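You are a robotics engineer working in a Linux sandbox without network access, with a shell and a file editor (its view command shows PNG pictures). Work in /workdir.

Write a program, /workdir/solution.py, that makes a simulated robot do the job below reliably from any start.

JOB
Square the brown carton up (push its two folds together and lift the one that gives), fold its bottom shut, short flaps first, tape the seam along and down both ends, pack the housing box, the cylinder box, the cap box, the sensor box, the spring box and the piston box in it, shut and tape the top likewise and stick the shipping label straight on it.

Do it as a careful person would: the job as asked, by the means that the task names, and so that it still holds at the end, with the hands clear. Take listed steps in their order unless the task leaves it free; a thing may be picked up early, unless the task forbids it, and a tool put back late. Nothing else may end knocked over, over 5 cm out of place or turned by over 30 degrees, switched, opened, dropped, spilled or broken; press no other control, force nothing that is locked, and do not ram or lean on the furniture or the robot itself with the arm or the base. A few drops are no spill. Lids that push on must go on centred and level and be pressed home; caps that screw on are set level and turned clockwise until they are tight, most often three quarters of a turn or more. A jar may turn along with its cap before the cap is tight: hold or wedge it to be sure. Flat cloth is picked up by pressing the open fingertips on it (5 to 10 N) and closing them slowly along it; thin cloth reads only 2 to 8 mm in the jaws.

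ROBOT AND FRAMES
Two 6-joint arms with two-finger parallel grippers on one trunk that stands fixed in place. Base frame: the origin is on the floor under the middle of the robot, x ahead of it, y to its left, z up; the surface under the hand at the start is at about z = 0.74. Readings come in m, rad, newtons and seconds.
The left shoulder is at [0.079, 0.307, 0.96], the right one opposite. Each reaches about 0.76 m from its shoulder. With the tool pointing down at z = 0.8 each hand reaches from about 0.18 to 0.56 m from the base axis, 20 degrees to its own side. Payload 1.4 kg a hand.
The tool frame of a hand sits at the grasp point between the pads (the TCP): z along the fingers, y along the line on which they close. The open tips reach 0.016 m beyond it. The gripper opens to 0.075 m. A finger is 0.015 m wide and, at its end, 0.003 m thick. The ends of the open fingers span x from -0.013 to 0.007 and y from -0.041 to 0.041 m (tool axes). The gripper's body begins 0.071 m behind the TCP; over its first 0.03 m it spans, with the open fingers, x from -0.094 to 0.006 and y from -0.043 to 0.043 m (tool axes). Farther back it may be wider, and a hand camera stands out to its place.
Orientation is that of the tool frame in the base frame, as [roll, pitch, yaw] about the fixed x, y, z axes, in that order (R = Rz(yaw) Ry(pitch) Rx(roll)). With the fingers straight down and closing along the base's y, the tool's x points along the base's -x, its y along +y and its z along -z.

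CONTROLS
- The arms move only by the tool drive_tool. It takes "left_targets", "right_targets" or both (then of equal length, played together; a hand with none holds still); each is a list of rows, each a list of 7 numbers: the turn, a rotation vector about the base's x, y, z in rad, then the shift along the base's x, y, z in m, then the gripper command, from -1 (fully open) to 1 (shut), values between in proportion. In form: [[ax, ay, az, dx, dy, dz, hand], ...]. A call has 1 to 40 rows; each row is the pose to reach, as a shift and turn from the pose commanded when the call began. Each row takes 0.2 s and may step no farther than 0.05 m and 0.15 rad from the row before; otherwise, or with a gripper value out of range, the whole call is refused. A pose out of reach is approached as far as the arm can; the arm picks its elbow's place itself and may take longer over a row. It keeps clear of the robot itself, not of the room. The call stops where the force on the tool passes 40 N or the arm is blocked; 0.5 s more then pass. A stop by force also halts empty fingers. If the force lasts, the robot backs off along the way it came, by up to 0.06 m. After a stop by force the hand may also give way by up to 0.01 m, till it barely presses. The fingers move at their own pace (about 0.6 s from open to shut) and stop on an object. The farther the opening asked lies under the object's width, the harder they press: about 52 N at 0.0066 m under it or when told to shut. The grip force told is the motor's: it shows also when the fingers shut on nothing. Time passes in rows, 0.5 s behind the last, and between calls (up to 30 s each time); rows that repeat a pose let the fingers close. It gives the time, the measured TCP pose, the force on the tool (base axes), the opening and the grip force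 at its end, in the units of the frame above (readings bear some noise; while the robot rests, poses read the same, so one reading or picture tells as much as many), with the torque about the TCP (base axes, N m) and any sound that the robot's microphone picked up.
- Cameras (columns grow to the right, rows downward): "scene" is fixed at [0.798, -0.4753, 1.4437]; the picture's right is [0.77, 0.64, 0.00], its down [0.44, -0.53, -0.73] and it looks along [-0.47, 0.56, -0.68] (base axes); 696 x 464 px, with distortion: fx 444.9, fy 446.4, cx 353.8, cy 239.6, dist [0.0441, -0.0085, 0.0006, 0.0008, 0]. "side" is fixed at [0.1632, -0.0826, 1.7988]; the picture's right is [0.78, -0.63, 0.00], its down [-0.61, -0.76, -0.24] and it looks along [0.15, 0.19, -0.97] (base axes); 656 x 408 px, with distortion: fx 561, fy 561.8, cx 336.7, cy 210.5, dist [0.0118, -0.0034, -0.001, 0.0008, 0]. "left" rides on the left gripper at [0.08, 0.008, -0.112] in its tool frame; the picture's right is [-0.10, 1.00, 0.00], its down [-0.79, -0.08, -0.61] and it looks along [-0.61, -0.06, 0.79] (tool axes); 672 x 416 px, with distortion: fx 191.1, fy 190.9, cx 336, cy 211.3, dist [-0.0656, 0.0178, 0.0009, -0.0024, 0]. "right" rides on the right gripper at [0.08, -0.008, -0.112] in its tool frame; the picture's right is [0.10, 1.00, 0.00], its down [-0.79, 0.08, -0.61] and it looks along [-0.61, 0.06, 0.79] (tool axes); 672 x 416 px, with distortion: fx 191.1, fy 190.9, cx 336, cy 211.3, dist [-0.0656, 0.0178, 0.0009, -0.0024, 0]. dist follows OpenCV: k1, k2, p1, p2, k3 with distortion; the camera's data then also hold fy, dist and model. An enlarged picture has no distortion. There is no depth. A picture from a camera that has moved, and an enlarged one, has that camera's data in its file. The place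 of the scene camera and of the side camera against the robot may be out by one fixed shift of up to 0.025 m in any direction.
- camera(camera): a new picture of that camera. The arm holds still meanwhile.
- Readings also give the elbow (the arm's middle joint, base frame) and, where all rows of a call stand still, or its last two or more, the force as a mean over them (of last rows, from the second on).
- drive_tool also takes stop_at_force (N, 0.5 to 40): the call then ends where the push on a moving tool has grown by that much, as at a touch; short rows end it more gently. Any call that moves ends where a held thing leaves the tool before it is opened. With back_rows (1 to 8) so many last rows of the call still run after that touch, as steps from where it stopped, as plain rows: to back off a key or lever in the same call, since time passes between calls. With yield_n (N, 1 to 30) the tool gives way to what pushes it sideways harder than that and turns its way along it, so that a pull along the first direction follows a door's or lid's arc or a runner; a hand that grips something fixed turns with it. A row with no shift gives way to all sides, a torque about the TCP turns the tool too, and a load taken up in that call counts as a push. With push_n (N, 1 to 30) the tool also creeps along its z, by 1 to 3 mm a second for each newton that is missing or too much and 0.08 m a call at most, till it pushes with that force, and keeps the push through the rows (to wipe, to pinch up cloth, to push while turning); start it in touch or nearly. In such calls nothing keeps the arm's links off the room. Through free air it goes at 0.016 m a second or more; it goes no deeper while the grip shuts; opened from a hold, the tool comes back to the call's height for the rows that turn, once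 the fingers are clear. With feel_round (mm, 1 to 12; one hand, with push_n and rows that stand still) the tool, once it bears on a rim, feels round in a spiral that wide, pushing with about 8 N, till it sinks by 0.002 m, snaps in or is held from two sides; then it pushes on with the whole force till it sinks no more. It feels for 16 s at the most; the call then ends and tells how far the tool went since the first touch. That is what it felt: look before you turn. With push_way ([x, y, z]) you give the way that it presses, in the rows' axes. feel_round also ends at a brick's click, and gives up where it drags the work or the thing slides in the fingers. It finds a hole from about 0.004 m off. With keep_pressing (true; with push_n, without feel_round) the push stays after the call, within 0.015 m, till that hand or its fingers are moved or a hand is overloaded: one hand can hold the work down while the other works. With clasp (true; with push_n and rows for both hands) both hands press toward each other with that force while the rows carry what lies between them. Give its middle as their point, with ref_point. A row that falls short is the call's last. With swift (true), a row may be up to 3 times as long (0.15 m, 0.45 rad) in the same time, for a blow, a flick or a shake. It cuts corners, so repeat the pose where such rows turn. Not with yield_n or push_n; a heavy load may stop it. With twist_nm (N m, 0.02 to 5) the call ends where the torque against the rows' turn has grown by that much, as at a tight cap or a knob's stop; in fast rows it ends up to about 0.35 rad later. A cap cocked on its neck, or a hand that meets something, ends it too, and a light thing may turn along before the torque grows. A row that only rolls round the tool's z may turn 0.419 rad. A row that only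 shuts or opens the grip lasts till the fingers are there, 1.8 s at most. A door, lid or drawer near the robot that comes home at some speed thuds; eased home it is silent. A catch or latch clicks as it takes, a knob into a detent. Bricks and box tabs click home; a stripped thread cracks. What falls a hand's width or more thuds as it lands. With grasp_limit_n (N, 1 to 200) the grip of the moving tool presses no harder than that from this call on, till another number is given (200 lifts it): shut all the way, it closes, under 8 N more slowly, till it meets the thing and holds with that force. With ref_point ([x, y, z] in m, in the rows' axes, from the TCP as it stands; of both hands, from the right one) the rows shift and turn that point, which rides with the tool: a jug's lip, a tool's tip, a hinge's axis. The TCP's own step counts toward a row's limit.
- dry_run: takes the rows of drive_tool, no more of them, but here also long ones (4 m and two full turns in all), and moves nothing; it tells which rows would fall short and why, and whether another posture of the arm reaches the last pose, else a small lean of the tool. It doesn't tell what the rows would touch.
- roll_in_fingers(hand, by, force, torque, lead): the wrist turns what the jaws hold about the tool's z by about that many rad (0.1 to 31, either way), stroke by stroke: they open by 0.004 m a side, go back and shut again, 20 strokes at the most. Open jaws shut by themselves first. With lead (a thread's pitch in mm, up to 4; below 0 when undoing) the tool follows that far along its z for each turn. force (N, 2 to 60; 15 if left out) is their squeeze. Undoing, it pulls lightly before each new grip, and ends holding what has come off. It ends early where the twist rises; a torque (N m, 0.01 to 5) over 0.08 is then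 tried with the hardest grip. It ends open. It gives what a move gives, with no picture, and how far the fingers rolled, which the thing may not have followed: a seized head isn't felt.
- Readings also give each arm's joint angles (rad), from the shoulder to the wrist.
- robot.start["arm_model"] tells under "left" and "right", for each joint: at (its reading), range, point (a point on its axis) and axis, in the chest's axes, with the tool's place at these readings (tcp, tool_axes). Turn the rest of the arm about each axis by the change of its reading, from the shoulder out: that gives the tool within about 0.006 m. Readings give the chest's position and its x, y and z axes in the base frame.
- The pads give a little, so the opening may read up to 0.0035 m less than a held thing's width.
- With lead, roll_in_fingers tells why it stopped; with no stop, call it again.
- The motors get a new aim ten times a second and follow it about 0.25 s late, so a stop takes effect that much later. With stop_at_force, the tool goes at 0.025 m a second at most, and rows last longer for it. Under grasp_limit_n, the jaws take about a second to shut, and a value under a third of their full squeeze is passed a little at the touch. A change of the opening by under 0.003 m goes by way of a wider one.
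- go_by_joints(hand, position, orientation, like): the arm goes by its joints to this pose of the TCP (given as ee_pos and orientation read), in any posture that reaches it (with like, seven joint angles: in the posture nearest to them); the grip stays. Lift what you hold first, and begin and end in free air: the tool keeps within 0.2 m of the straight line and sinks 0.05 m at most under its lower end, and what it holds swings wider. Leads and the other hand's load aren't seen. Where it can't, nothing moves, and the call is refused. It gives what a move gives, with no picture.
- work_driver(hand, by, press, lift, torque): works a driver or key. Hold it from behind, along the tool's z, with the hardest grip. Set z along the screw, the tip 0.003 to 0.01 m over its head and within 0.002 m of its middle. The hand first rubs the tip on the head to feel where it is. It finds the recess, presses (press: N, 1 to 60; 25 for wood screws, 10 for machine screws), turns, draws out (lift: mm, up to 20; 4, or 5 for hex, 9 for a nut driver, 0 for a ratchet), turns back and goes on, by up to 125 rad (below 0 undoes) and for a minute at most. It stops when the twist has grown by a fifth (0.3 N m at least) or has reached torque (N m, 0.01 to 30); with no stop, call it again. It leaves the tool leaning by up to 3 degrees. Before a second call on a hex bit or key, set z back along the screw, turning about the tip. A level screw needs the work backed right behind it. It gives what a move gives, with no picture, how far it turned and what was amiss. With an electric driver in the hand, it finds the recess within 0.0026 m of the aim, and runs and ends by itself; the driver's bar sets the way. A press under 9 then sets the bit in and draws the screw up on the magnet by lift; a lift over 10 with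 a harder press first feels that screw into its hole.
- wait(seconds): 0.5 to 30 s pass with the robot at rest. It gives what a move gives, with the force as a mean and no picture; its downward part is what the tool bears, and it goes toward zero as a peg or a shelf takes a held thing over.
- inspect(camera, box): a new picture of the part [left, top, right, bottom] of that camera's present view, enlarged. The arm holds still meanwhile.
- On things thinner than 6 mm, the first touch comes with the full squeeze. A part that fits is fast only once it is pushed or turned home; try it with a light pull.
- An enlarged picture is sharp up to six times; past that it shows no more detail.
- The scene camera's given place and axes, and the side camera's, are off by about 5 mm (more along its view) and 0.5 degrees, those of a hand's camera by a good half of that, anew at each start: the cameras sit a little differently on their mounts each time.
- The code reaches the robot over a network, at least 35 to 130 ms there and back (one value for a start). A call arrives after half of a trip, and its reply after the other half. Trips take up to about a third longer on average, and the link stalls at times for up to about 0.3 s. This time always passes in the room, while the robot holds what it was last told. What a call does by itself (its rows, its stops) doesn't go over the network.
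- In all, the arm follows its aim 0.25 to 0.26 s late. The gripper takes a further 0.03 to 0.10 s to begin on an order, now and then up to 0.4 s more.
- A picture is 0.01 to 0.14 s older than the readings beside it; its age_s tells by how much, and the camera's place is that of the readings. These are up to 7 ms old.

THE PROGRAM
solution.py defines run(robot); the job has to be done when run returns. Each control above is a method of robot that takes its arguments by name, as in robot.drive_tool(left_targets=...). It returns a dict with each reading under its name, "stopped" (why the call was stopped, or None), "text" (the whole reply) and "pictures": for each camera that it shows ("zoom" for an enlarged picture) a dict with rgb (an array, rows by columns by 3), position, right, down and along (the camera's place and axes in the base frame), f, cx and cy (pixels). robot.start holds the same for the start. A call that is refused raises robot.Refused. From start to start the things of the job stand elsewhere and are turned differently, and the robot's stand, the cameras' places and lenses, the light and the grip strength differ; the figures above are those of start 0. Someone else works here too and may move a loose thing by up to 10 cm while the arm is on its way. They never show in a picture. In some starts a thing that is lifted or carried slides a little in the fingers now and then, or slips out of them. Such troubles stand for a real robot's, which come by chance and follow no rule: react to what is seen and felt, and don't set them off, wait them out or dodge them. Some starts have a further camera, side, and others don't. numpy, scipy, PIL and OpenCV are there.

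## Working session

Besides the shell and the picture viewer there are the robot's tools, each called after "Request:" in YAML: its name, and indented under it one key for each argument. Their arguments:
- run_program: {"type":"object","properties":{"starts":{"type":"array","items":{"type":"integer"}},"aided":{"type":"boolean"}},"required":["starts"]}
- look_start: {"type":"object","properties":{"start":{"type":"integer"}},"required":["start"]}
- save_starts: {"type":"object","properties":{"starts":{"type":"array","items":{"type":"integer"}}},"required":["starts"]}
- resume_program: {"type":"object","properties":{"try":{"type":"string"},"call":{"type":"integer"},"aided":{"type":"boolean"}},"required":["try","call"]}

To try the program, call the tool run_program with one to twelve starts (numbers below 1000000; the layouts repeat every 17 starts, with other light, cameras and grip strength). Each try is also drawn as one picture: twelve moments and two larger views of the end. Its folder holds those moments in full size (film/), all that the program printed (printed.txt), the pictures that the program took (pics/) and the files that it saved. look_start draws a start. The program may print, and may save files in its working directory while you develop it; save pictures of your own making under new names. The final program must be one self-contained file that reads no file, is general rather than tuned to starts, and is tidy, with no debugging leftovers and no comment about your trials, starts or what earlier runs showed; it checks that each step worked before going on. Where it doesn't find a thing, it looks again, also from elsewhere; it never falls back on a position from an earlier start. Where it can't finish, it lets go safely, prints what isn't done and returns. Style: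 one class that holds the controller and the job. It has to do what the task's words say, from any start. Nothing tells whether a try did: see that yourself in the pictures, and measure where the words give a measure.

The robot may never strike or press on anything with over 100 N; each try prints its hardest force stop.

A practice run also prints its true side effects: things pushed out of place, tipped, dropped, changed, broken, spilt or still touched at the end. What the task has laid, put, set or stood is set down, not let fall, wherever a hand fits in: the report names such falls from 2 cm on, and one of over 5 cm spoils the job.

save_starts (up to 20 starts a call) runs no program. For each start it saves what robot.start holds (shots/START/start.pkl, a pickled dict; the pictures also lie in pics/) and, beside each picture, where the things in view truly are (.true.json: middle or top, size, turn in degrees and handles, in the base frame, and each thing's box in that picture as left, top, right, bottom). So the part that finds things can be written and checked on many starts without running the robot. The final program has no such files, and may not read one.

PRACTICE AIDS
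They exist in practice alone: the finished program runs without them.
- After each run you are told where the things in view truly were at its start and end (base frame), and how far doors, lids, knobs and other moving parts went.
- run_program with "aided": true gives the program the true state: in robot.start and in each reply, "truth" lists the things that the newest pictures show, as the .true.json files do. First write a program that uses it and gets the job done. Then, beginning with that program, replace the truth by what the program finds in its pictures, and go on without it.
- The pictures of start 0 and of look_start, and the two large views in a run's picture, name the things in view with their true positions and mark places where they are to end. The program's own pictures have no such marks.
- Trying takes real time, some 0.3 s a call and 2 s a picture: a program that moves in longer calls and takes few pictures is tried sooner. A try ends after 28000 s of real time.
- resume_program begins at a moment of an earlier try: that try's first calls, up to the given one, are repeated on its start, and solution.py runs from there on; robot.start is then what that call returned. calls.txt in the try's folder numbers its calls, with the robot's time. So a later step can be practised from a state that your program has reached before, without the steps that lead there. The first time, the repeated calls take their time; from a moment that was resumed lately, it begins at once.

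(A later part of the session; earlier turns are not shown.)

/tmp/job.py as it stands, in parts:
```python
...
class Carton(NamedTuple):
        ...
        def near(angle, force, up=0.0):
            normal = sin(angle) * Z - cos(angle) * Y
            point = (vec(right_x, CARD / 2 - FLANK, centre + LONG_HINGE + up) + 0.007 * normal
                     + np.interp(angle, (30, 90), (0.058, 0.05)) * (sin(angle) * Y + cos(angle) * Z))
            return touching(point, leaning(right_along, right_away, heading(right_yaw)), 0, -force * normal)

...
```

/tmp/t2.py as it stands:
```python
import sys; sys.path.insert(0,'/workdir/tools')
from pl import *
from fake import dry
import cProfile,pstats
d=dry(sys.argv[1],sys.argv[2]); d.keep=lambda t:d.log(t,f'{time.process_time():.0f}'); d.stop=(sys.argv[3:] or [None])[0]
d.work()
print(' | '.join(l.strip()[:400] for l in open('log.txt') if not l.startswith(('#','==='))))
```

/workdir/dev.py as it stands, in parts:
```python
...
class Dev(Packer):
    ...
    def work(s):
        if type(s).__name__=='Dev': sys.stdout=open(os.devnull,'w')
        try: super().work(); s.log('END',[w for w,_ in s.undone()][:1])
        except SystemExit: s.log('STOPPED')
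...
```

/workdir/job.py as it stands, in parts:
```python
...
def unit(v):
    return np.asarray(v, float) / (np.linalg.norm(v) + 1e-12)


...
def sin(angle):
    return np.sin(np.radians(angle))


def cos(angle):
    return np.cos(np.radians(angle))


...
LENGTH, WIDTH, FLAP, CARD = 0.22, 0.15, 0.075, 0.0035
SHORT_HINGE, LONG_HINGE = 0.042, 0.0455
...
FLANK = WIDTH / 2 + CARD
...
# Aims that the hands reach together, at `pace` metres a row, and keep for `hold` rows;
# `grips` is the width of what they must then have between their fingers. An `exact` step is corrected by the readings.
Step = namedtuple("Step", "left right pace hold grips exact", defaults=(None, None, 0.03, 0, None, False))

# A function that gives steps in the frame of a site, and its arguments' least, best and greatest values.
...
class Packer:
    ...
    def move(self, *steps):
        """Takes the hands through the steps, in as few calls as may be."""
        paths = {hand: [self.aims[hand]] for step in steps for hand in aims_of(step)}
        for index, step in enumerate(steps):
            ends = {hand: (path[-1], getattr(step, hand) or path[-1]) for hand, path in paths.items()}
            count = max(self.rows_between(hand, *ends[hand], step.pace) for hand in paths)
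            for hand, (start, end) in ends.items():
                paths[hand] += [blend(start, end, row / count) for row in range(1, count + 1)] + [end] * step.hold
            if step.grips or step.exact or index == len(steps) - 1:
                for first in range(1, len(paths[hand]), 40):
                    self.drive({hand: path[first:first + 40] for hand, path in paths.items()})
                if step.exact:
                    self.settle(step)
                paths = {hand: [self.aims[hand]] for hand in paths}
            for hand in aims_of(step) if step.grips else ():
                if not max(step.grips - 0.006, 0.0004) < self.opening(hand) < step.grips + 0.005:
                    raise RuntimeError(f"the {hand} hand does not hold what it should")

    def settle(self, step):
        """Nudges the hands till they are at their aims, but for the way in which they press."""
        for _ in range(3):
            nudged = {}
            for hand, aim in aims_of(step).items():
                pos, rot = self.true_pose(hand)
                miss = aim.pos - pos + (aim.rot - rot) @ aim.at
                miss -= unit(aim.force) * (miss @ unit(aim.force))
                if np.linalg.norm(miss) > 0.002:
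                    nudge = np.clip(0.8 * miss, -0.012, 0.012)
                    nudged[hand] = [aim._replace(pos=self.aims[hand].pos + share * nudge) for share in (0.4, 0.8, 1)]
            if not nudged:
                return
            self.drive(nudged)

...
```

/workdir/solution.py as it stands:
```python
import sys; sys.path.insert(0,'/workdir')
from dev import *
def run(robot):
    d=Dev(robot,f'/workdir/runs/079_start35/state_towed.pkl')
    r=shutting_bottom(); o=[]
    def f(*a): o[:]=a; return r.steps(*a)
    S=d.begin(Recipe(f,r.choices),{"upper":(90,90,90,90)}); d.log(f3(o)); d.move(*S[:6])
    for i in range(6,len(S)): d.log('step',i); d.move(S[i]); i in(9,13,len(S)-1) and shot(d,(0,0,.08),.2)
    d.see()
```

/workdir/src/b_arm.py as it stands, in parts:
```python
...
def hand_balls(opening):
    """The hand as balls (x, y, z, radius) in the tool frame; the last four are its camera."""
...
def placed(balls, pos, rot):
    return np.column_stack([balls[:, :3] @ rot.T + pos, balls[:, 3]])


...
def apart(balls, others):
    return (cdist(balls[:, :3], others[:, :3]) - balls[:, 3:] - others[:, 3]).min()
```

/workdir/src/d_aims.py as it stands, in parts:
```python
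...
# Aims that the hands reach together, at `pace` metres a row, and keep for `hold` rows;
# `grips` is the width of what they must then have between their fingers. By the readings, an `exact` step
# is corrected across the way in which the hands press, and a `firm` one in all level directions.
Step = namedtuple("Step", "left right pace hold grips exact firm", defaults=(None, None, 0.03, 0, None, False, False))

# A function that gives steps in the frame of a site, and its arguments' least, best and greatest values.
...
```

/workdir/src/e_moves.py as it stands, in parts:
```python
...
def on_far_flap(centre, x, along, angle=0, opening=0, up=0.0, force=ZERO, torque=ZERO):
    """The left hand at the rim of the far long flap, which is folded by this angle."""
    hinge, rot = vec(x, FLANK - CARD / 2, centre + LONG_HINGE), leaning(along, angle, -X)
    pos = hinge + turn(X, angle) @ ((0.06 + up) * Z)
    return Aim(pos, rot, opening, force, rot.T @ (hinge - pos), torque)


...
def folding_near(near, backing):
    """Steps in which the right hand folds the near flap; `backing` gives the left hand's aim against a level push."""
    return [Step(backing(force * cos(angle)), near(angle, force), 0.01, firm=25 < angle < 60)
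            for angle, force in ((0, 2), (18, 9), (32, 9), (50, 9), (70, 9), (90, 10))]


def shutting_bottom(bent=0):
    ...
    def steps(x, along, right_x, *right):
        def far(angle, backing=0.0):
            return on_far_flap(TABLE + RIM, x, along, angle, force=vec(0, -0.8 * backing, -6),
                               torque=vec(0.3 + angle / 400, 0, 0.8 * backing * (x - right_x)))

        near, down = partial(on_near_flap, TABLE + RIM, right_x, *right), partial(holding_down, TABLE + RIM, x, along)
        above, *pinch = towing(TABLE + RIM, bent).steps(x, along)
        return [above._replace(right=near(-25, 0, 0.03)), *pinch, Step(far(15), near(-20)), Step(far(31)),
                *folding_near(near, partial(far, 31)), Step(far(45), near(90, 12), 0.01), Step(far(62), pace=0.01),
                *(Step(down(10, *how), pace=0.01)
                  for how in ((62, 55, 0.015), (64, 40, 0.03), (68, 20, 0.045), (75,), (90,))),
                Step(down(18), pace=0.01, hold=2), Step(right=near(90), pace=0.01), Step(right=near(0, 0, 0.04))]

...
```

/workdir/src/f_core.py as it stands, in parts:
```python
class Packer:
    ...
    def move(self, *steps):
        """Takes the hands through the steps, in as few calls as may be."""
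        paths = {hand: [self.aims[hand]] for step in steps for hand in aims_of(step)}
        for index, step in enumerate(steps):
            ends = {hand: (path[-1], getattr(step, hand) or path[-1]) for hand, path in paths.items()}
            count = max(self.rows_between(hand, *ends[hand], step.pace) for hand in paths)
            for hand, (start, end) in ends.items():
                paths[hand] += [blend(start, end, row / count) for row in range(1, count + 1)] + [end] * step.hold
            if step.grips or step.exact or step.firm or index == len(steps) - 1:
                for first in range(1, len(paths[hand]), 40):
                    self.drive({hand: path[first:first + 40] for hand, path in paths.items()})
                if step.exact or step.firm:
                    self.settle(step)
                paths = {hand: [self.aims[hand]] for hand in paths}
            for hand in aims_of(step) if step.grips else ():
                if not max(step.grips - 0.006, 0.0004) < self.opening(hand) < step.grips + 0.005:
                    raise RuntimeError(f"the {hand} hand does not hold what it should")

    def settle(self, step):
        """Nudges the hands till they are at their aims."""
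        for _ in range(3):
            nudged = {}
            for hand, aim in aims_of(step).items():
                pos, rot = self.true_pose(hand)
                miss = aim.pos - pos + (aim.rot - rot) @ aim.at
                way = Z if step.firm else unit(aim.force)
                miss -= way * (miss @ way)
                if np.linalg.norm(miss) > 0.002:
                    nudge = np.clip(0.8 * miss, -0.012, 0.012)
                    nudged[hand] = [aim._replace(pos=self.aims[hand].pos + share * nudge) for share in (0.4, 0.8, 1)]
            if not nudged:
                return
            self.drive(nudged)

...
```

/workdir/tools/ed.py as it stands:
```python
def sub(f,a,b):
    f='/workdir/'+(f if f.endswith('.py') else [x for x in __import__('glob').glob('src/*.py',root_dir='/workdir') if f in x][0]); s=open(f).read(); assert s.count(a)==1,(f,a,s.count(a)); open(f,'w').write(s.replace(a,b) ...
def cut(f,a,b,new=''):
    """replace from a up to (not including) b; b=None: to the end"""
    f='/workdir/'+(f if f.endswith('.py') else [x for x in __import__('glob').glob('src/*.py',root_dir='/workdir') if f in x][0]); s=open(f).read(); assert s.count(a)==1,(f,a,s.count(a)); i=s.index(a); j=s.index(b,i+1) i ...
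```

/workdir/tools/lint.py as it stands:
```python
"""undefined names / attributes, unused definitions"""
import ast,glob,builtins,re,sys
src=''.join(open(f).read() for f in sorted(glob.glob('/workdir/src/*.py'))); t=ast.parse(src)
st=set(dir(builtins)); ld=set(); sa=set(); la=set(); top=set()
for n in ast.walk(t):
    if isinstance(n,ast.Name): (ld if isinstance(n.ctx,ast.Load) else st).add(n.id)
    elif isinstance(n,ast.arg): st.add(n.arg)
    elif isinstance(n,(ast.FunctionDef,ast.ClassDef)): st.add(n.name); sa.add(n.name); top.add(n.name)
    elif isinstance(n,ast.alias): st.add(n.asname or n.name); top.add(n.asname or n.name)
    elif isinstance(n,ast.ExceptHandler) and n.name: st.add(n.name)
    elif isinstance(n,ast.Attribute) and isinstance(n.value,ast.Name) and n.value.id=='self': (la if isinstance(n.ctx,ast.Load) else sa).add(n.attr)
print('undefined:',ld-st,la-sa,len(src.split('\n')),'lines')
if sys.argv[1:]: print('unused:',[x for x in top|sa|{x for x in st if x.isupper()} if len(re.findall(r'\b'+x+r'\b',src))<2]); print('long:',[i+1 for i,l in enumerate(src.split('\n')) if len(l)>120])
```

View /workdir/v/a.png

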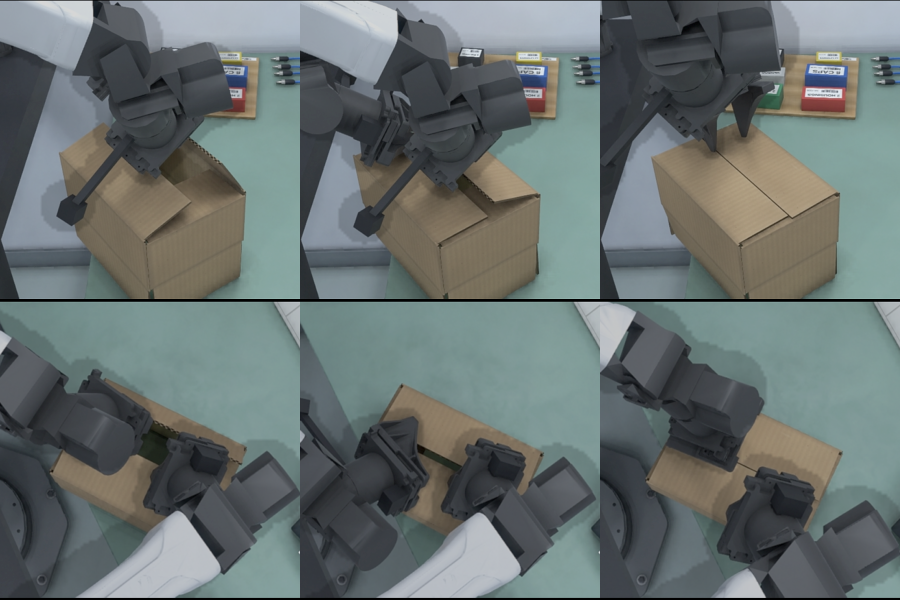

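```bash
cd /workdir; grep -n "def hand_balls" -A22 src/b_arm.py; cat > /tmp/t3.py <<'E'
import sys; sys.path.insert(0,'/workdir')
from dev import *
for along in (15,27,38,50):
  o=[]
  for far in (25,31,36,42):
    a=on_far_flap(0,-.071,along,far); B=placed(hand_balls(0),a.pos,a.rot)
    g=[(apart(B,np.array([[x,CARD/2-FLANK+.075*sin(n),LONG_HINGE+.075*cos(n),.002] for x in np.linspace(-.11,.11,45)])),n) for n in range(0,60,5)]
    o.append(f'{far}:{min(g)[0]*1e3:.0f}@{min(g)[1]}')
  print(along,*o)
E
cd /tmp; python t3.py
```

```text
71:def hand_balls(opening):
72-    """The hand as balls (x, y, z, radius) in the tool frame; the last four are its camera."""
73-    balls = []
74-    for side in (1, -1):
75-        for x, z, r in ((0.003, 0.012, 0.004), (-0.005, 0.012, 0.004), (0.002, 0.001, 0.006),
76-                        (-0.013, 0.002, 0.006), (0, -0.013, 0.008), (-0.024, -0.011, 0.008),
77-                        (-0.003, -0.031, 0.011), (-0.022, -0.03, 0.011), (-0.04, -0.028, 0.01),
78-                        (-0.005, -0.056, 0.014), (-0.03, -0.055, 0.014), (-0.055, -0.05, 0.014),
79-                        (-0.079, -0.058, 0.014)):
80-            balls.append((x, side * (opening / 2 + r - 0.002), z, r))
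81-        balls += [(x, side * 0.026, -0.084, 0.018) for x in (-0.01, -0.033, -0.056, -0.079)]
82-    balls += [(-0.01, 0, -0.084, 0.018), (-0.079, 0, -0.088, 0.018)]
83-    balls += [(-0.044, 0, z, 0.034) for z in (-0.11, -0.138, -0.166)]
84-    balls += [(0.005, 0, -0.122, 0.01), (0.03, 0, -0.122, 0.01), (0.055, 0, -0.122, 0.01), (0.086, 0, -0.12, 0.019)]
85-    return np.array(balls)
86-
87-
88-def placed(balls, pos, rot):
89-    return np.column_stack([balls[:, :3] @ rot.T + pos, balls[:, 3]])
90-
91-
92-def link_balls(arm):
93-    """Upper arm, forearm and wrist as balls in the base frame; the last two are a motor that juts out."""
15 25:43@30 31:29@30 36:17@25 42:2@25
27 25:41@30 31:27@30 36:15@25 42:0@25
38 25:37@35 31:24@30 36:12@30 42:-1@30
50 25:35@40 31:23@35 36:14@35 42:1@25
```

```bash
cd /workdir; python - <<'E'
import sys; sys.path.insert(0,'tools')
from ed import *
sub('d_aims','''# `grips` is the width of what they must then have between their fingers. By the readings, an `exact` step
# is corrected across the way in which the hands press, and a `firm` one in all level directions.
Step = namedtuple("Step", "left right pace hold grips exact firm", defaults=(None, None, 0.03, 0, None, False, False))
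''','''# `grips` is the width of what they must then have between their fingers. An `exact` step is corrected by the readings.
Step = namedtuple("Step", "left right pace hold grips exact", defaults=(None, None, 0.03, 0, None, False))
''')
sub('f_core','''step.exact or step.firm or index''','''step.exact or index''')
sub('f_core','''                if step.exact or step.firm:
''','''                if step.exact:
''')
sub('f_core','''        """Nudges the hands till they are at their aims."""''','''        """Nudges the hands till they are at their aims, but for the way in which they press."""''')
sub('f_core','''                way = Z if step.firm else unit(aim.force)
                miss -= way * (miss @ way)
''','''                miss -= unit(aim.force) * (miss @ unit(aim.force))
''')
sub('e_moves',', firm=25 < angle < 60)',')')
sub('e_moves','((0, 2), (18, 9), (32, 9), (50, 9), (70, 9), (90, 10))','((0, 2), (20, 9), (45, 8.5), (70, 9), (90, 10))')
sub('e_moves','''Step(far(15), near(-20)), Step(far(31)),
                *folding_near(near, partial(far, 31))''','''Step(far(15), near(-20)), Step(far(26)),
                *folding_near(near, partial(far, 26))''')
E
cat > /tmp/whole.py <<'E'
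import sys; sys.path.insert(0,'/workdir')
from dev import *
def run(robot):
    d=Dev(robot); d.stop=STOP; d.maxfail=2; d.work()
E
(cat /tmp/whole.py; echo "STOP='pack-housing'") > solution.py; python tools/lint.py x; cd /tmp; timeout 550 python /tmp/t2.py 050_start22 survey pack-housing | cut -c1-1500
```

```text
undefined: {'f3'} {'lower', 'log', 'lying', 'corner', 'site', 'upper'} 2009 lines
unused: ['__init__']
long: [224, 1024, 1470, 1509, 1634]
Trouble: a fingertip slipped off its fold
span248 [-52.2 -29.2 12.6] [195.1 -23.6 35.8] | FAIL square_up RuntimeError('a fingertip slipped off its fold') square_up:1752 | fail48 3 | recover53 4 | stand_up 4 | plan tucking pinchin m12 [445 43 -87] 5s | tuck_bottom 11 | plan shuttin taping. rolling rolling towing. m8 [398 -110 -49] 31s | seal-bottom 47 | lay_down 48 | turn_upright 48 | STOPPED
```

Request:
run_program:
  starts: [51,52,54,55,57,59,64,65]
  aided: true

```text
start 51: the program ran to its end; ended at 292 s after 108 calls; force stops 0; side effects: none; picture: runs/081_start51/film.png
truly, at the start (base frame, m): brown carton middle [0.281, 0.073, 0.742], turned -26.0 degrees; housing box middle [0.398, 0.46, 0.763], turned -86.0 degrees; brown carton inside top [0.263, 0.038, 0.818], turned -26.0 degrees; cylinder box middle [0.402, 0.33, 0.765], turned -91.0 degrees; cap box middle [0.318, 0.458, 0.766], turned -89.0 degrees; sensor box middle [0.322, 0.328, 0.761], turned -85.0 degrees; spring box middle [0.245, 0.455, 0.762], turned -84.0 degrees; piston box middle [0.249, 0.325, 0.763], turned -90.0 degrees; shipping label middle [0.441, -0.294, 0.815], turned -120.0 degrees; brown carton left wall middle [0.25, 0.089, 0.748], turned to 2.0 degrees (shut 90.0, open 0.0); brown carton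 left bottom flap middle [0.214, 0.017, 0.748], turned to 0.0 degrees (shut 90.0, open 0.0); order board middle [0.315, 0.389, 0.744], turned -88.0 degrees; brown carton front bottom flap middle [0.244, -0.002, 0.742], turned to 0.0 degrees (shut 90.0, open 0.0); brown carton left top flap middle [0.285, 0.161, 0.748], turned to 0.0 degrees (shut 90.0, open 0.0); brown carton front top flap middle [0.318, 0.149, 0.742], turned to 0.0 degrees (shut 90.0, open 0.0); brown carton back wall middle [0.415, 0.007, 0.751], turned to 178.0 degrees (shut 90.0, open 0.0)
truly, at the end (base frame, m): brown carton middle [0.329, 0.048, 0.742], turned -87.0 degrees; housing box middle [0.398, 0.46, 0.763], turned -86.0 degrees; brown carton inside top [0.289, 0.046, 0.818], turned -87.0 degrees; cylinder box middle [0.402, 0.33, 0.765], turned -91.0 degrees; cap box middle [0.318, 0.458, 0.766], turned -89.0 degrees; sensor box middle [0.322, 0.328, 0.761], turned -85.0 degrees; spring box middle [0.245, 0.455, 0.762], turned -84.0 degrees; piston box middle [0.249, 0.325, 0.763], turned -90.0 degrees; shipping label middle [0.441, -0.294, 0.815], turned -120.0 degrees; brown carton right wall middle [0.337, -0.137, 0.744], turned to 2.0 degrees (shut 90.0, open 0.0); brown carton right bottom flap middle [0.257, -0.14, 0.744], turned to 0.0 degrees (shut 90.0, open 0.0); brown carton left wall middle [0.327, 0.083, 0.748], turned to 2.0 degrees (shut 90.0, open 0.0); brown carton back wall middle [0.336, -0.102, 0.751], turned to 178.0 degrees (shut 90.0, open 0.0); brown carton back bottom flap middle [0.252, -0.105, 0.751], turned to 0.0 degrees (shut 90.0, open 0.0); brown carton left bottom flap middle [0.247, 0.08, 0.748], turned to 0.0 degrees (shut 90.0, open 0.0); brown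 carton left top flap middle [0.407, 0.087, 0.748], turned to 0.0 degrees (shut 90.0, open 0.0)
truly, parts that move: brown carton left wall turns from 90 (shut) to 0 (open) degrees: 2 at the start, 2 to 2 on the way, 2 at the end; brown carton left bottom flap turns from 90 (shut) to 0 (open) degrees: 0 at the start, 0 to 0 on the way, 0 at the end; brown carton front bottom flap turns from 90 (shut) to 0 (open) degrees: 0 at the start, 0 to 0.1 on the way, 0.1 at the end; brown carton left top flap turns from 90 (shut) to 0 (open) degrees: 0 at the start, 0 to 0 on the way, 0 at the end; brown carton front top flap turns from 90 (shut) to 0 (open) degrees: 0 at the start, 0 to 0.1 on the way, 0.1 at the end; brown carton back wall turns from 90 (shut) to 0 (open) degrees: 178 at the start, 178 to 178 on the way, 178 at the end; brown carton back bottom flap turns from 90 (shut) to 0 (open) degrees: 0 at the start, 0 to 0 on the way, 0 at the end; brown carton right bottom flap turns from 90 (shut) to 0 (open) degrees: -0 at the start, -0 to -0 on the way, 0 at the end

start 52: the program ran to its end; ended at 291 s after 106 calls; force stops 0; side effects: none; picture: runs/081_start52/film.png
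truly, at the start (base frame, m): brown carton middle [0.486, 0.012, 0.742], turned -82.0 degrees; housing box middle [0.51, 0.253, 0.763], turned 175.0 degrees; brown carton inside top [0.447, 0.006, 0.818], turned -82.0 degrees; cylinder box middle [0.381, 0.269, 0.765], turned 170.0 degrees; cap box middle [0.52, 0.332, 0.766], turned 172.0 degrees; sensor box middle [0.391, 0.349, 0.761], turned 176.0 degrees; spring box middle [0.529, 0.405, 0.762], turned 177.0 degrees; piston box middle [0.4, 0.421, 0.763], turned 171.0 degrees; shipping label middle [0.592, -0.372, 0.815], turned -75.0 degrees; brown carton back bottom flap middle [0.425, -0.148, 0.751], turned to 0.0 degrees (shut 90.0, open 0.0); brown carton front bottom flap middle [0.403, 0.0, 0.742], turned to 0.0 degrees (shut 90.0, open 0.0); brown carton left bottom flap middle [0.402, 0.035, 0.748], turned to 0.0 degrees (shut 90.0, open 0.0); brown carton right bottom flap middle [0.433, -0.182, 0.744], turned to -0.0 degrees (shut 90.0, open 0.0); order board middle [0.453, 0.346, 0.744], turned 173.0 degrees; brown carton back wall middle [0.507, -0.136, 0.751], turned to 178.0 degrees (shut 90.0, open 0.0); brown carton left wall middle [0.481, 0.047, 0.748], turned to 2.0 degrees (shut 90.0, open 0.0)
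truly, at the end (base frame, m): brown carton middle [0.487, 0.015, 0.742], turned -83.0 degrees; housing box middle [0.51, 0.253, 0.763], turned 175.0 degrees; brown carton inside top [0.448, 0.01, 0.818], turned -83.0 degrees; cylinder box middle [0.381, 0.269, 0.765], turned 170.0 degrees; cap box middle [0.52, 0.332, 0.766], turned 172.0 degrees; sensor box middle [0.391, 0.349, 0.761], turned 176.0 degrees; spring box middle [0.529, 0.405, 0.762], turned 177.0 degrees; piston box middle [0.4, 0.421, 0.763], turned 171.0 degrees; shipping label middle [0.592, -0.372, 0.815], turned -75.0 degrees; brown carton left wall middle [0.483, 0.05, 0.748], turned to 2.0 degrees (shut 90.0, open 0.0); brown carton right wall middle [0.511, -0.168, 0.744], turned to 2.0 degrees (shut 90.0, open 0.0); brown carton left bottom flap middle [0.404, 0.04, 0.748], turned to 0.0 degrees (shut 90.0, open 0.0); brown carton right bottom flap middle [0.432, -0.178, 0.744], turned to -0.0 degrees (shut 90.0, open 0.0); brown carton back wall middle [0.507, -0.133, 0.751], turned to 178.0 degrees (shut 90.0, open 0.0); brown carton left top flap middle [0.562, 0.061, 0.748], turned to 0.0 degrees (shut 90.0, open 0.0); brown carton back bottom flap middle [0.423, -0.144, 0.751], turned to 0.0 degrees (shut 90.0, open 0.0)
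truly, parts that move: brown carton back bottom flap turns from 90 (shut) to 0 (open) degrees: 0 at the start, 0 to 0 on the way, 0 at the end; brown carton front bottom flap turns from 90 (shut) to 0 (open) degrees: 0 at the start, 0 to 0 on the way, 0 at the end; brown carton left bottom flap turns from 90 (shut) to 0 (open) degrees: 0 at the start, 0 to 0 on the way, 0 at the end; brown carton right bottom flap turns from 90 (shut) to 0 (open) degrees: -0 at the start, -0 to -0 on the way, -0 at the end; brown carton back wall turns from 90 (shut) to 0 (open) degrees: 178 at the start, 177.9 to 178 on the way, 178 at the end; brown carton left wall turns from 90 (shut) to 0 (open) degrees: 2 at the start, 2 to 2.1 on the way, 2 at the end; brown carton right wall turns from 90 (shut) to 0 (open) degrees: 2 at the start, 2 to 2.1 on the way, 2 at the end; brown carton right top flap turns from 90 (shut) to 0 (open) degrees: -0 at the start, -0 to -0 on the way, -0 at the end

start 54: the program ran to its end; ended at 742 s after 256 calls; force stops 0; side effects: pk carton back bottom is still touched; pk carton front bottom is still touched; picture: runs/081_start54/film.png
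truly, at the start (base frame, m): brown carton middle [0.446, 0.06, 0.742], turned -110.0 degrees; housing box middle [0.52, 0.457, 0.763], turned -84.0 degrees; brown carton inside top [0.408, 0.073, 0.818], turned -110.0 degrees; cylinder box middle [0.528, 0.327, 0.765], turned -89.0 degrees; cap box middle [0.44, 0.452, 0.766], turned -87.0 degrees; sensor box middle [0.449, 0.322, 0.761], turned -83.0 degrees; spring box middle [0.367, 0.447, 0.762], turned -82.0 degrees; piston box middle [0.376, 0.317, 0.763], turned -88.0 degrees; shipping label middle [0.601, -0.294, 0.815], turned -72.0 degrees; brown carton back bottom flap middle [0.317, -0.053, 0.751], turned to 0.0 degrees (shut 90.0, open 0.0); brown carton back wall middle [0.396, -0.081, 0.751], turned to 178.0 degrees (shut 90.0, open 0.0); brown carton front bottom flap middle [0.367, 0.088, 0.742], turned to 0.0 degrees (shut 90.0, open 0.0); brown carton left bottom flap middle [0.382, 0.12, 0.748], turned to 0.0 degrees (shut 90.0, open 0.0); brown carton left wall middle [0.457, 0.093, 0.748], turned to 2.0 degrees (shut 90.0, open 0.0); brown carton back top flap middle [0.475, -0.109, 0.751], turned to 0.0 degrees (shut 90.0, open 0.0); brown carton front top flap middle [0.525, 0.032, 0.742], turned to 0.0 degrees (shut 90.0, open 0.0)
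truly, at the end (base frame, m): brown carton middle [0.348, -0.106, 0.861], turned -44.0 degrees; housing box middle [0.52, 0.457, 0.763], turned -84.0 degrees; brown carton inside top [0.402, -0.051, 0.901], turned -44.0 degrees; cylinder box middle [0.528, 0.327, 0.765], turned -89.0 degrees; cap box middle [0.44, 0.452, 0.766], turned -87.0 degrees; sensor box middle [0.449, 0.322, 0.761], turned -83.0 degrees; spring box middle [0.367, 0.447, 0.762], turned -82.0 degrees; piston box middle [0.376, 0.317, 0.763], turned -88.0 degrees; shipping label middle [0.601, -0.294, 0.815], turned -72.0 degrees; brown carton left bottom flap middle [0.35, -0.003, 0.899], turned to 96.0 degrees (shut 90.0, open 0.0); brown carton left wall middle [0.324, 0.025, 0.861], turned to 87.5 degrees (shut 90.0, open 0.0); brown carton front bottom flap middle [0.375, -0.079, 0.907], turned to 90.5 degrees (shut 90.0, open 0.0); brown carton back bottom flap middle [0.433, -0.028, 0.907], turned to 90.4 degrees (shut 90.0, open 0.0); brown carton back wall middle [0.46, 0.0, 0.861], turned to 92.5 degrees (shut 90.0, open 0.0); brown carton left top flap middle [0.324, 0.025, 0.781], turned to -0.0 degrees (shut 90.0, open 0.0); brown carton right bottom flap middle [0.458, -0.104, 0.9], turned to 95.2 degrees (shut 90.0, open 0.0)
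truly, parts that move: brown carton back bottom flap turns from 90 (shut) to 0 (open) degrees: 0 at the start, -0.5 to 90.5 on the way, 90.4 at the end; brown carton back wall turns from 90 (shut) to 0 (open) degrees: 178 at the start, 55.4 to 178 on the way, 92.5 at the end; brown carton front bottom flap turns from 90 (shut) to 0 (open) degrees: 0 at the start, 0 to 90.5 on the way, 90.5 at the end; brown carton left bottom flap turns from 90 (shut) to 0 (open) degrees: 0 at the start, 0 to 172 on the way, 96 at the end; brown carton left wall turns from 90 (shut) to 0 (open) degrees: 2 at the start, 2 to 91.3 on the way, 87.5 at the end; brown carton back top flap turns from 90 (shut) to 0 (open) degrees: 0 at the start, 0 to 0.6 on the way, 0.6 at the end; brown carton front top flap turns from 90 (shut) to 0 (open) degrees: 0 at the start, 0 to 1.5 on the way, 0.8 at the end; brown carton right wall turns from 90 (shut) to 0 (open) degrees: 2 at the start, 2 to 124.6 on the way, 87.5 at the end

start 55: the program ran to its end; ended at 692 s after 237 calls; force stops 0; side effects: pk carton back bottom is still touched; pk carton front bottom is still touched; picture: runs/081_start55/film.png
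truly, at the start (base frame, m): brown carton middle [0.368, -0.034, 0.742], turned -101.0 degrees; housing box middle [0.45, 0.333, 0.763], turned -92.0 degrees; brown carton inside top [0.329, -0.026, 0.818], turned -101.0 degrees; cylinder box middle [0.441, 0.203, 0.765], turned -97.0 degrees; cap box middle [0.37, 0.338, 0.766], turned -95.0 degrees; sensor box middle [0.361, 0.208, 0.761], turned -91.0 degrees; spring box middle [0.297, 0.343, 0.762], turned -90.0 degrees; piston box middle [0.289, 0.213, 0.763], turned -96.0 degrees; shipping label middle [0.506, -0.466, 0.815], turned -106.0 degrees; brown carton front bottom flap middle [0.286, -0.017, 0.742], turned to 0.0 degrees (shut 90.0, open 0.0); brown carton left bottom flap middle [0.297, 0.016, 0.748], turned to 0.0 degrees (shut 90.0, open 0.0); brown carton left wall middle [0.375, 0.001, 0.748], turned to 2.0 degrees (shut 90.0, open 0.0); brown carton back bottom flap middle [0.256, -0.164, 0.751], turned to 0.0 degrees (shut 90.0, open 0.0); brown carton back wall middle [0.338, -0.181, 0.751], turned to 178.0 degrees (shut 90.0, open 0.0); order board middle [0.361, 0.27, 0.744], turned -94.0 degrees; brown carton left top flap middle [0.453, -0.015, 0.748], turned to 0.0 degrees (shut 90.0, open 0.0)
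truly, at the end (base frame, m): brown carton middle [0.32, -0.125, 0.861], turned -51.0 degrees; housing box middle [0.445, 0.355, 0.763], turned -88.0 degrees; brown carton inside top [0.38, -0.076, 0.901], turned -51.0 degrees; cylinder box middle [0.446, 0.231, 0.765], turned -92.0 degrees; cap box middle [0.365, 0.355, 0.766], turned -91.0 degrees; sensor box middle [0.365, 0.225, 0.761], turned -87.0 degrees; spring box middle [0.292, 0.355, 0.762], turned -86.0 degrees; piston box middle [0.292, 0.225, 0.763], turned -92.0 degrees; shipping label middle [0.506, -0.466, 0.815], turned -106.0 degrees; brown carton left bottom flap middle [0.334, -0.022, 0.899], turned to 96.3 degrees (shut 90.0, open 0.0); brown carton left wall middle [0.311, 0.009, 0.861], turned to 87.9 degrees (shut 90.0, open 0.0); brown carton front bottom flap middle [0.35, -0.1, 0.907], turned to 90.5 degrees (shut 90.0, open 0.0); brown carton back bottom flap middle [0.413, -0.055, 0.907], turned to 90.5 degrees (shut 90.0, open 0.0); brown carton back wall middle [0.443, -0.031, 0.861], turned to 92.1 degrees (shut 90.0, open 0.0); brown carton left top flap middle [0.311, 0.008, 0.781], turned to 1.1 degrees (shut 90.0, open 0.0); brown carton right bottom flap middle [0.429, -0.134, 0.9], turned to 95.2 degrees (shut 90.0, open 0.0)
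truly, parts that move: brown carton front bottom flap turns from 90 (shut) to 0 (open) degrees: 0 at the start, 0 to 90.6 on the way, 90.5 at the end; brown carton left bottom flap turns from 90 (shut) to 0 (open) degrees: 0 at the start, -0.5 to 172 on the way, 96.3 at the end; brown carton left wall turns from 90 (shut) to 0 (open) degrees: 2 at the start, 2 to 91.2 on the way, 87.9 at the end; brown carton back bottom flap turns from 90 (shut) to 0 (open) degrees: 0 at the start, 0 to 90.5 on the way, 90.5 at the end; brown carton back wall turns from 90 (shut) to 0 (open) degrees: 178 at the start, 52.9 to 178 on the way, 92.1 at the end; brown carton left top flap turns from 90 (shut) to 0 (open) degrees: 0 at the start, 0 to 1.3 on the way, 1.1 at the end; brown carton front top flap turns from 90 (shut) to 0 (open) degrees: 0 at the start, 0 to 1.3 on the way, 0.1 at the end; brown carton back top flap turns from 90 (shut) to 0 (open) degrees: 0 at the start, -1.2 to 0.2 on the way, 0.2 at the end

start 57: the program ran to its end; ended at 623 s after 204 calls; force stops 0; side effects: none; picture: runs/081_start57/film.png
truly, at the start (base frame, m): housing box middle [0.507, 0.343, 0.763], turned -89.0 degrees; brown carton inside top [0.449, -0.066, 0.818], turned -93.0 degrees; cylinder box middle [0.505, 0.213, 0.765], turned -94.0 degrees; cap box middle [0.427, 0.344, 0.766], turned -92.0 degrees; sensor box middle [0.425, 0.214, 0.761], turned -88.0 degrees; spring box middle [0.354, 0.345, 0.762], turned -87.0 degrees; piston box middle [0.352, 0.215, 0.763], turned -93.0 degrees; shipping label middle [0.562, -0.453, 0.815], turned -98.0 degrees; order board middle [0.421, 0.276, 0.744], turned -91.0 degrees; brown carton left bottom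 flap middle [0.411, -0.029, 0.748], turned to 0.0 degrees (shut 90.0, open 0.0); brown carton front bottom flap middle [0.405, -0.063, 0.742], turned to 0.0 degrees (shut 90.0, open 0.0); brown carton left wall middle [0.49, -0.033, 0.748], turned to 2.0 degrees (shut 90.0, open 0.0); brown carton back bottom flap middle [0.396, -0.213, 0.751], turned to 0.0 degrees (shut 90.0, open 0.0); hose plug middle [0.598, 0.292, 0.746], turned 90.0 degrees; brown carton right bottom flap middle [0.398, -0.248, 0.744], turned to -0.0 degrees (shut 90.0, open 0.0); hose plug middle [0.598, 0.328, 0.746], turned -90.0 degrees
truly, at the end (base frame, m): brown carton middle [0.445, -0.074, 0.787], turned -50.0 degrees; housing box middle [0.507, 0.343, 0.763], turned -89.0 degrees; brown carton inside top [0.386, -0.123, 0.748], turned -50.0 degrees; cylinder box middle [0.505, 0.213, 0.765], turned -94.0 degrees; cap box middle [0.427, 0.344, 0.766], turned -92.0 degrees; sensor box middle [0.425, 0.214, 0.761], turned -88.0 degrees; spring box middle [0.354, 0.345, 0.762], turned -87.0 degrees; piston box middle [0.352, 0.215, 0.763], turned -93.0 degrees; shipping label middle [0.562, -0.453, 0.815], turned -98.0 degrees; brown carton left top flap middle [0.316, -0.039, 0.867], turned to 1.4 degrees (shut 90.0, open 0.0); brown carton back top flap middle [0.33, -0.175, 0.871], turned to 1.3 degrees (shut 90.0, open 0.0); brown carton right top flap middle [0.458, -0.21, 0.867], turned to 1.5 degrees (shut 90.0, open 0.0); brown carton front top flap middle [0.444, -0.074, 0.871], turned to 1.3 degrees (shut 90.0, open 0.0); brown carton left wall middle [0.316, -0.038, 0.787], turned to 88.1 degrees (shut 90.0, open 0.0); brown carton back wall middle [0.33, -0.175, 0.787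], turned to 91.9 degrees (shut 90.0, open 0.0); brown carton right wall middle [0.459, -0.211, 0.787], turned to 88.1 degrees (shut 90.0, open 0.0)
truly, parts that move: brown carton left bottom flap turns from 90 (shut) to 0 (open) degrees: 0 at the start, 0 to 172 on the way, 93.5 at the end; brown carton front bottom flap turns from 90 (shut) to 0 (open) degrees: 0 at the start, 0 to 90.7 on the way, 90.5 at the end; brown carton left wall turns from 90 (shut) to 0 (open) degrees: 2 at the start, 2 to 90.1 on the way, 88.1 at the end; brown carton back bottom flap turns from 90 (shut) to 0 (open) degrees: 0 at the start, 0 to 90.5 on the way, 90.3 at the end; brown carton right bottom flap turns from 90 (shut) to 0 (open) degrees: -0 at the start, -0.1 to 167.3 on the way, 91.3 at the end; brown carton back wall turns from 90 (shut) to 0 (open) degrees: 178 at the start, 53.8 to 178 on the way, 91.9 at the end; brown carton right wall turns from 90 (shut) to 0 (open) degrees: 2 at the start, 2 to 126.2 on the way, 88.1 at the end; brown carton left top flap turns from 90 (shut) to 0 (open) degrees: 0 at the start, 0 to 3 on the way, 1.4 at the end

start 59: the program ran to its end; ended at 676 s after 223 calls; force stops 0; side effects: pk carton back bottom is still touched; pk carton front bottom is still touched; picture: runs/081_start59/film.png
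truly, at the start (base frame, m): brown carton middle [0.449, -0.041, 0.742], turned -93.0 degrees; housing box middle [0.449, 0.144, 0.763], turned 171.0 degrees; brown carton inside top [0.409, -0.039, 0.818], turned -93.0 degrees; cylinder box middle [0.322, 0.17, 0.765], turned 166.0 degrees; cap box middle [0.465, 0.223, 0.766], turned 168.0 degrees; sensor box middle [0.337, 0.248, 0.761], turned 172.0 degrees; spring box middle [0.479, 0.294, 0.762], turned 173.0 degrees; piston box middle [0.351, 0.32, 0.763], turned 167.0 degrees; shipping label middle [0.57, -0.389, 0.815], turned -103.0 degrees; order board middle [0.399, 0.241, 0.744], turned 169.0 degrees; brown carton front bottom flap middle [0.365, -0.037, 0.742], turned to 0.0 degrees (shut 90.0, open 0.0); brown carton left bottom flap middle [0.371, -0.002, 0.748], turned to 0.0 degrees (shut 90.0, open 0.0); brown carton back bottom flap middle [0.357, -0.187, 0.751], turned to 0.0 degrees (shut 90.0, open 0.0); brown carton left wall middle [0.45, -0.006, 0.748], turned to 2.0 degrees (shut 90.0, open 0.0); brown carton right bottom flap middle [0.359, -0.222, 0.744], turned to -0.0 degrees (shut 90.0, open 0.0); brown carton back wall middle [0.441, -0.191, 0.751], turned to 178.0 degrees (shut 90.0, open 0.0)
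truly, at the end (base frame, m): brown carton middle [0.312, -0.17, 0.861], turned -53.0 degrees; housing box middle [0.457, 0.173, 0.763], turned 179.0 degrees; brown carton inside top [0.373, -0.124, 0.901], turned -53.0 degrees; cylinder box middle [0.327, 0.182, 0.765], turned 172.0 degrees; cap box middle [0.466, 0.24, 0.766], turned 171.0 degrees; sensor box middle [0.337, 0.258, 0.761], turned 175.0 degrees; spring box middle [0.476, 0.312, 0.762], turned 176.0 degrees; piston box middle [0.348, 0.33, 0.763], turned 170.0 degrees; shipping label middle [0.57, -0.389, 0.815], turned -103.0 degrees; brown carton left bottom flap middle [0.33, -0.068, 0.899], turned to 96.1 degrees (shut 90.0, open 0.0); brown carton left wall middle [0.309, -0.037, 0.861], turned to 87.4 degrees (shut 90.0, open 0.0); brown carton front bottom flap middle [0.343, -0.147, 0.907], turned to 90.5 degrees (shut 90.0, open 0.0); brown carton back bottom flap middle [0.408, -0.106, 0.907], turned to 90.5 degrees (shut 90.0, open 0.0); brown carton back wall middle [0.439, -0.083, 0.861], turned to 92.6 degrees (shut 90.0, open 0.0); brown carton left top flap middle [0.309, -0.037, 0.781], turned to -0.0 degrees (shut 90.0, open 0.0); brown carton right bottom flap middle [0.421, -0.185, 0.899], turned to 95.7 degrees (shut 90.0, open 0.0)
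truly, parts that move: brown carton front bottom flap turns from 90 (shut) to 0 (open) degrees: 0 at the start, 0 to 90.6 on the way, 90.5 at the end; brown carton left bottom flap turns from 90 (shut) to 0 (open) degrees: 0 at the start, -0.3 to 172 on the way, 96.1 at the end; brown carton back bottom flap turns from 90 (shut) to 0 (open) degrees: 0 at the start, 0 to 90.5 on the way, 90.5 at the end; brown carton left wall turns from 90 (shut) to 0 (open) degrees: 2 at the start, 2 to 90.2 on the way, 87.4 at the end; brown carton right bottom flap turns from 90 (shut) to 0 (open) degrees: -0 at the start, -0 to 172 on the way, 95.7 at the end; brown carton back wall turns from 90 (shut) to 0 (open) degrees: 178 at the start, 48 to 178 on the way, 92.6 at the end; brown carton left top flap turns from 90 (shut) to 0 (open) degrees: 0 at the start, 0 to 0 on the way, -0 at the end; brown carton front top flap turns from 90 (shut) to 0 (open) degrees: 0 at the start, -1 to 1.1 on the way, -1 at the end

start 64: the program ran to its end; ended at 587 s after 213 calls; force stops 0; side effects: pk carton back bottom is still touched; pk carton front bottom is still touched; pk gun is still touched; picture: runs/081_start64/film.png
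truly, at the start (base frame, m): housing box middle [0.477, 0.444, 0.763], turned -75.0 degrees; brown carton inside top [0.401, 0.046, 0.819], turned -99.0 degrees; cylinder box middle [0.506, 0.317, 0.765], turned -80.0 degrees; cap box middle [0.399, 0.426, 0.766], turned -78.0 degrees; sensor box middle [0.428, 0.299, 0.761], turned -74.0 degrees; spring box middle [0.328, 0.41, 0.762], turned -73.0 degrees; piston box middle [0.357, 0.283, 0.763], turned -79.0 degrees; shipping label middle [0.555, -0.285, 0.815], turned -74.0 degrees; brown carton back bottom flap middle [0.335, -0.095, 0.751], turned to 0.0 degrees (shut 90.0, open 0.0); brown carton front bottom flap middle [0.357, 0.053, 0.742], turned to 0.0 degrees (shut 90.0, open 0.0); brown carton left bottom flap middle [0.367, 0.087, 0.749], turned to 0.0 degrees (shut 90.0, open 0.0); brown carton back wall middle [0.418, -0.108, 0.751], turned to 178.0 degrees (shut 90.0, open 0.0); order board middle [0.41, 0.359, 0.744], turned -77.0 degrees; brown carton left wall middle [0.446, 0.075, 0.749], turned to 2.0 degrees (shut 90.0, open 0.0); brown carton back top flap middle [0.501, -0.12, 0.751], turned to -0.0 degrees (shut 90.0, open 0.0); brown carton front top flap middle [0.523, 0.028, 0.742], turned to 0.0 degrees (shut 90.0, open 0.0)
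truly, at the end (base frame, m): brown carton middle [0.294, -0.029, 0.861], turned -55.0 degrees; housing box middle [0.491, 0.457, 0.763], turned -79.0 degrees; brown carton inside top [0.357, 0.014, 0.901], turned -55.0 degrees; cylinder box middle [0.511, 0.329, 0.765], turned -85.0 degrees; cap box middle [0.412, 0.445, 0.766], turned -82.0 degrees; sensor box middle [0.431, 0.317, 0.761], turned -78.0 degrees; spring box middle [0.34, 0.434, 0.762], turned -77.0 degrees; piston box middle [0.359, 0.306, 0.763], turned -83.0 degrees; shipping label middle [0.555, -0.285, 0.815], turned -74.0 degrees; brown carton left bottom flap middle [0.315, 0.074, 0.898], turned to 97.9 degrees (shut 90.0, open 0.0); brown carton left wall middle [0.294, 0.106, 0.861], turned to 89.3 degrees (shut 90.0, open 0.0); red tape gun middle [0.395, -0.363, 0.837], turned -91.0 degrees; brown carton front bottom flap middle [0.325, -0.008, 0.907], turned to 89.6 degrees (shut 90.0, open 0.0); brown carton back bottom flap middle [0.39, 0.035, 0.906], turned to 90.9 degrees (shut 90.0, open 0.0); brown carton back wall middle [0.421, 0.057, 0.861], turned to 90.7 degrees (shut 90.0, open 0.0); brown carton left top flap middle [0.294, 0.105, 0.781], turned to 0.5 degrees (shut 90.0, open 0.0)
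truly, parts that move: brown carton back bottom flap turns from 90 (shut) to 0 (open) degrees: 0 at the start, -0.2 to 90.9 on the way, 90.9 at the end; brown carton front bottom flap turns from 90 (shut) to 0 (open) degrees: 0 at the start, 0 to 91 on the way, 89.6 at the end; brown carton left bottom flap turns from 90 (shut) to 0 (open) degrees: 0 at the start, 0 to 172 on the way, 97.9 at the end; brown carton back wall turns from 90 (shut) to 0 (open) degrees: 178 at the start, 59.3 to 178 on the way, 90.7 at the end; brown carton left wall turns from 90 (shut) to 0 (open) degrees: 2 at the start, 2 to 120.7 on the way, 89.3 at the end; brown carton back top flap turns from 90 (shut) to 0 (open) degrees: -0 at the start, -0.1 to -0 on the way, -0.1 at the end; brown carton front top flap turns from 90 (shut) to 0 (open) degrees: 0 at the start, 0 to 0 on the way, 0 at the end; brown carton left top flap turns from 90 (shut) to 0 (open) degrees: 0 at the start, 0 to 0.6 on the way, 0.5 at the end

start 65: the program ran to its end; ended at 321 s after 107 calls; force stops 0; side effects: none; picture: runs/081_start65/film.png
truly, at the start (base frame, m): brown carton middle [0.475, 0.023, 0.742], turned -62.0 degrees; housing box middle [0.355, 0.239, 0.763], turned 96.0 degrees; brown carton inside top [0.44, 0.004, 0.818], turned -62.0 degrees; cylinder box middle [0.345, 0.369, 0.765], turned 91.0 degrees; cap box middle [0.435, 0.245, 0.766], turned 93.0 degrees; sensor box middle [0.425, 0.375, 0.761], turned 97.0 degrees; spring box middle [0.508, 0.251, 0.762], turned 98.0 degrees; piston box middle [0.498, 0.38, 0.763], turned 92.0 degrees; shipping label middle [0.636, -0.411, 0.815], turned -91.0 degrees; brown carton left bottom flap middle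 [0.388, 0.016, 0.748], turned to 0.0 degrees (shut 90.0, open 0.0); brown carton front bottom flap middle [0.401, -0.017, 0.742], turned to 0.0 degrees (shut 90.0, open 0.0); order board middle [0.435, 0.313, 0.744], turned 94.0 degrees; brown carton left wall middle [0.458, 0.054, 0.748], turned to 2.0 degrees (shut 90.0, open 0.0); brown carton back bottom flap middle [0.472, -0.149, 0.751], turned to 0.0 degrees (shut 90.0, open 0.0); brown carton left top flap middle [0.529, 0.092, 0.748], turned to 0.0 degrees (shut 90.0, open 0.0); brown carton right bottom flap middle [0.492, -0.178, 0.744], turned to -0.0 degrees (shut 90.0, open 0.0)
truly, at the end (base frame, m): brown carton middle [0.474, 0.023, 0.742], turned -61.0 degrees; housing box middle [0.355, 0.239, 0.763], turned 96.0 degrees; brown carton inside top [0.439, 0.004, 0.818], turned -61.0 degrees; cylinder box middle [0.345, 0.369, 0.765], turned 91.0 degrees; cap box middle [0.435, 0.245, 0.766], turned 93.0 degrees; sensor box middle [0.425, 0.375, 0.761], turned 97.0 degrees; spring box middle [0.508, 0.251, 0.762], turned 98.0 degrees; piston box middle [0.498, 0.38, 0.763], turned 92.0 degrees; shipping label middle [0.636, -0.411, 0.815], turned -91.0 degrees; brown carton left wall middle [0.456, 0.054, 0.748], turned to 2.0 degrees (shut 90.0, open 0.0); brown carton right wall middle [0.565, -0.138, 0.744], turned to 2.0 degrees (shut 90.0, open 0.0); brown carton left bottom flap middle [0.387, 0.014, 0.748], turned to 0.0 degrees (shut 90.0, open 0.0); brown carton right bottom flap middle [0.495, -0.177, 0.744], turned to 0.1 degrees (shut 90.0, open 0.0); brown carton back wall middle [0.547, -0.107, 0.751], turned to 178.0 degrees (shut 90.0, open 0.0); brown carton left top flap middle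 [0.526, 0.093, 0.748], turned to 0.0 degrees (shut 90.0, open 0.0); brown carton back bottom flap middle [0.474, -0.149, 0.751], turned to 0.0 degrees (shut 90.0, open 0.0)
truly, parts that move: brown carton left bottom flap turns from 90 (shut) to 0 (open) degrees: 0 at the start, 0 to 0 on the way, 0 at the end; brown carton front bottom flap turns from 90 (shut) to 0 (open) degrees: 0 at the start, 0 to 0 on the way, 0 at the end; brown carton left wall turns from 90 (shut) to 0 (open) degrees: 2 at the start, 2 to 2 on the way, 2 at the end; brown carton back bottom flap turns from 90 (shut) to 0 (open) degrees: 0 at the start, 0 to 0 on the way, 0 at the end; brown carton left top flap turns from 90 (shut) to 0 (open) degrees: 0 at the start, 0 to 0 on the way, 0 at the end; brown carton right bottom flap turns from 90 (shut) to 0 (open) degrees: -0 at the start, -0 to 0.1 on the way, 0.1 at the end; brown carton front top flap turns from 90 (shut) to 0 (open) degrees: 0 at the start, 0 to 0 on the way, -0 at the end; brown carton back wall turns from 90 (shut) to 0 (open) degrees: 178 at the start, 178 to 178 on the way, 178 at the end
```

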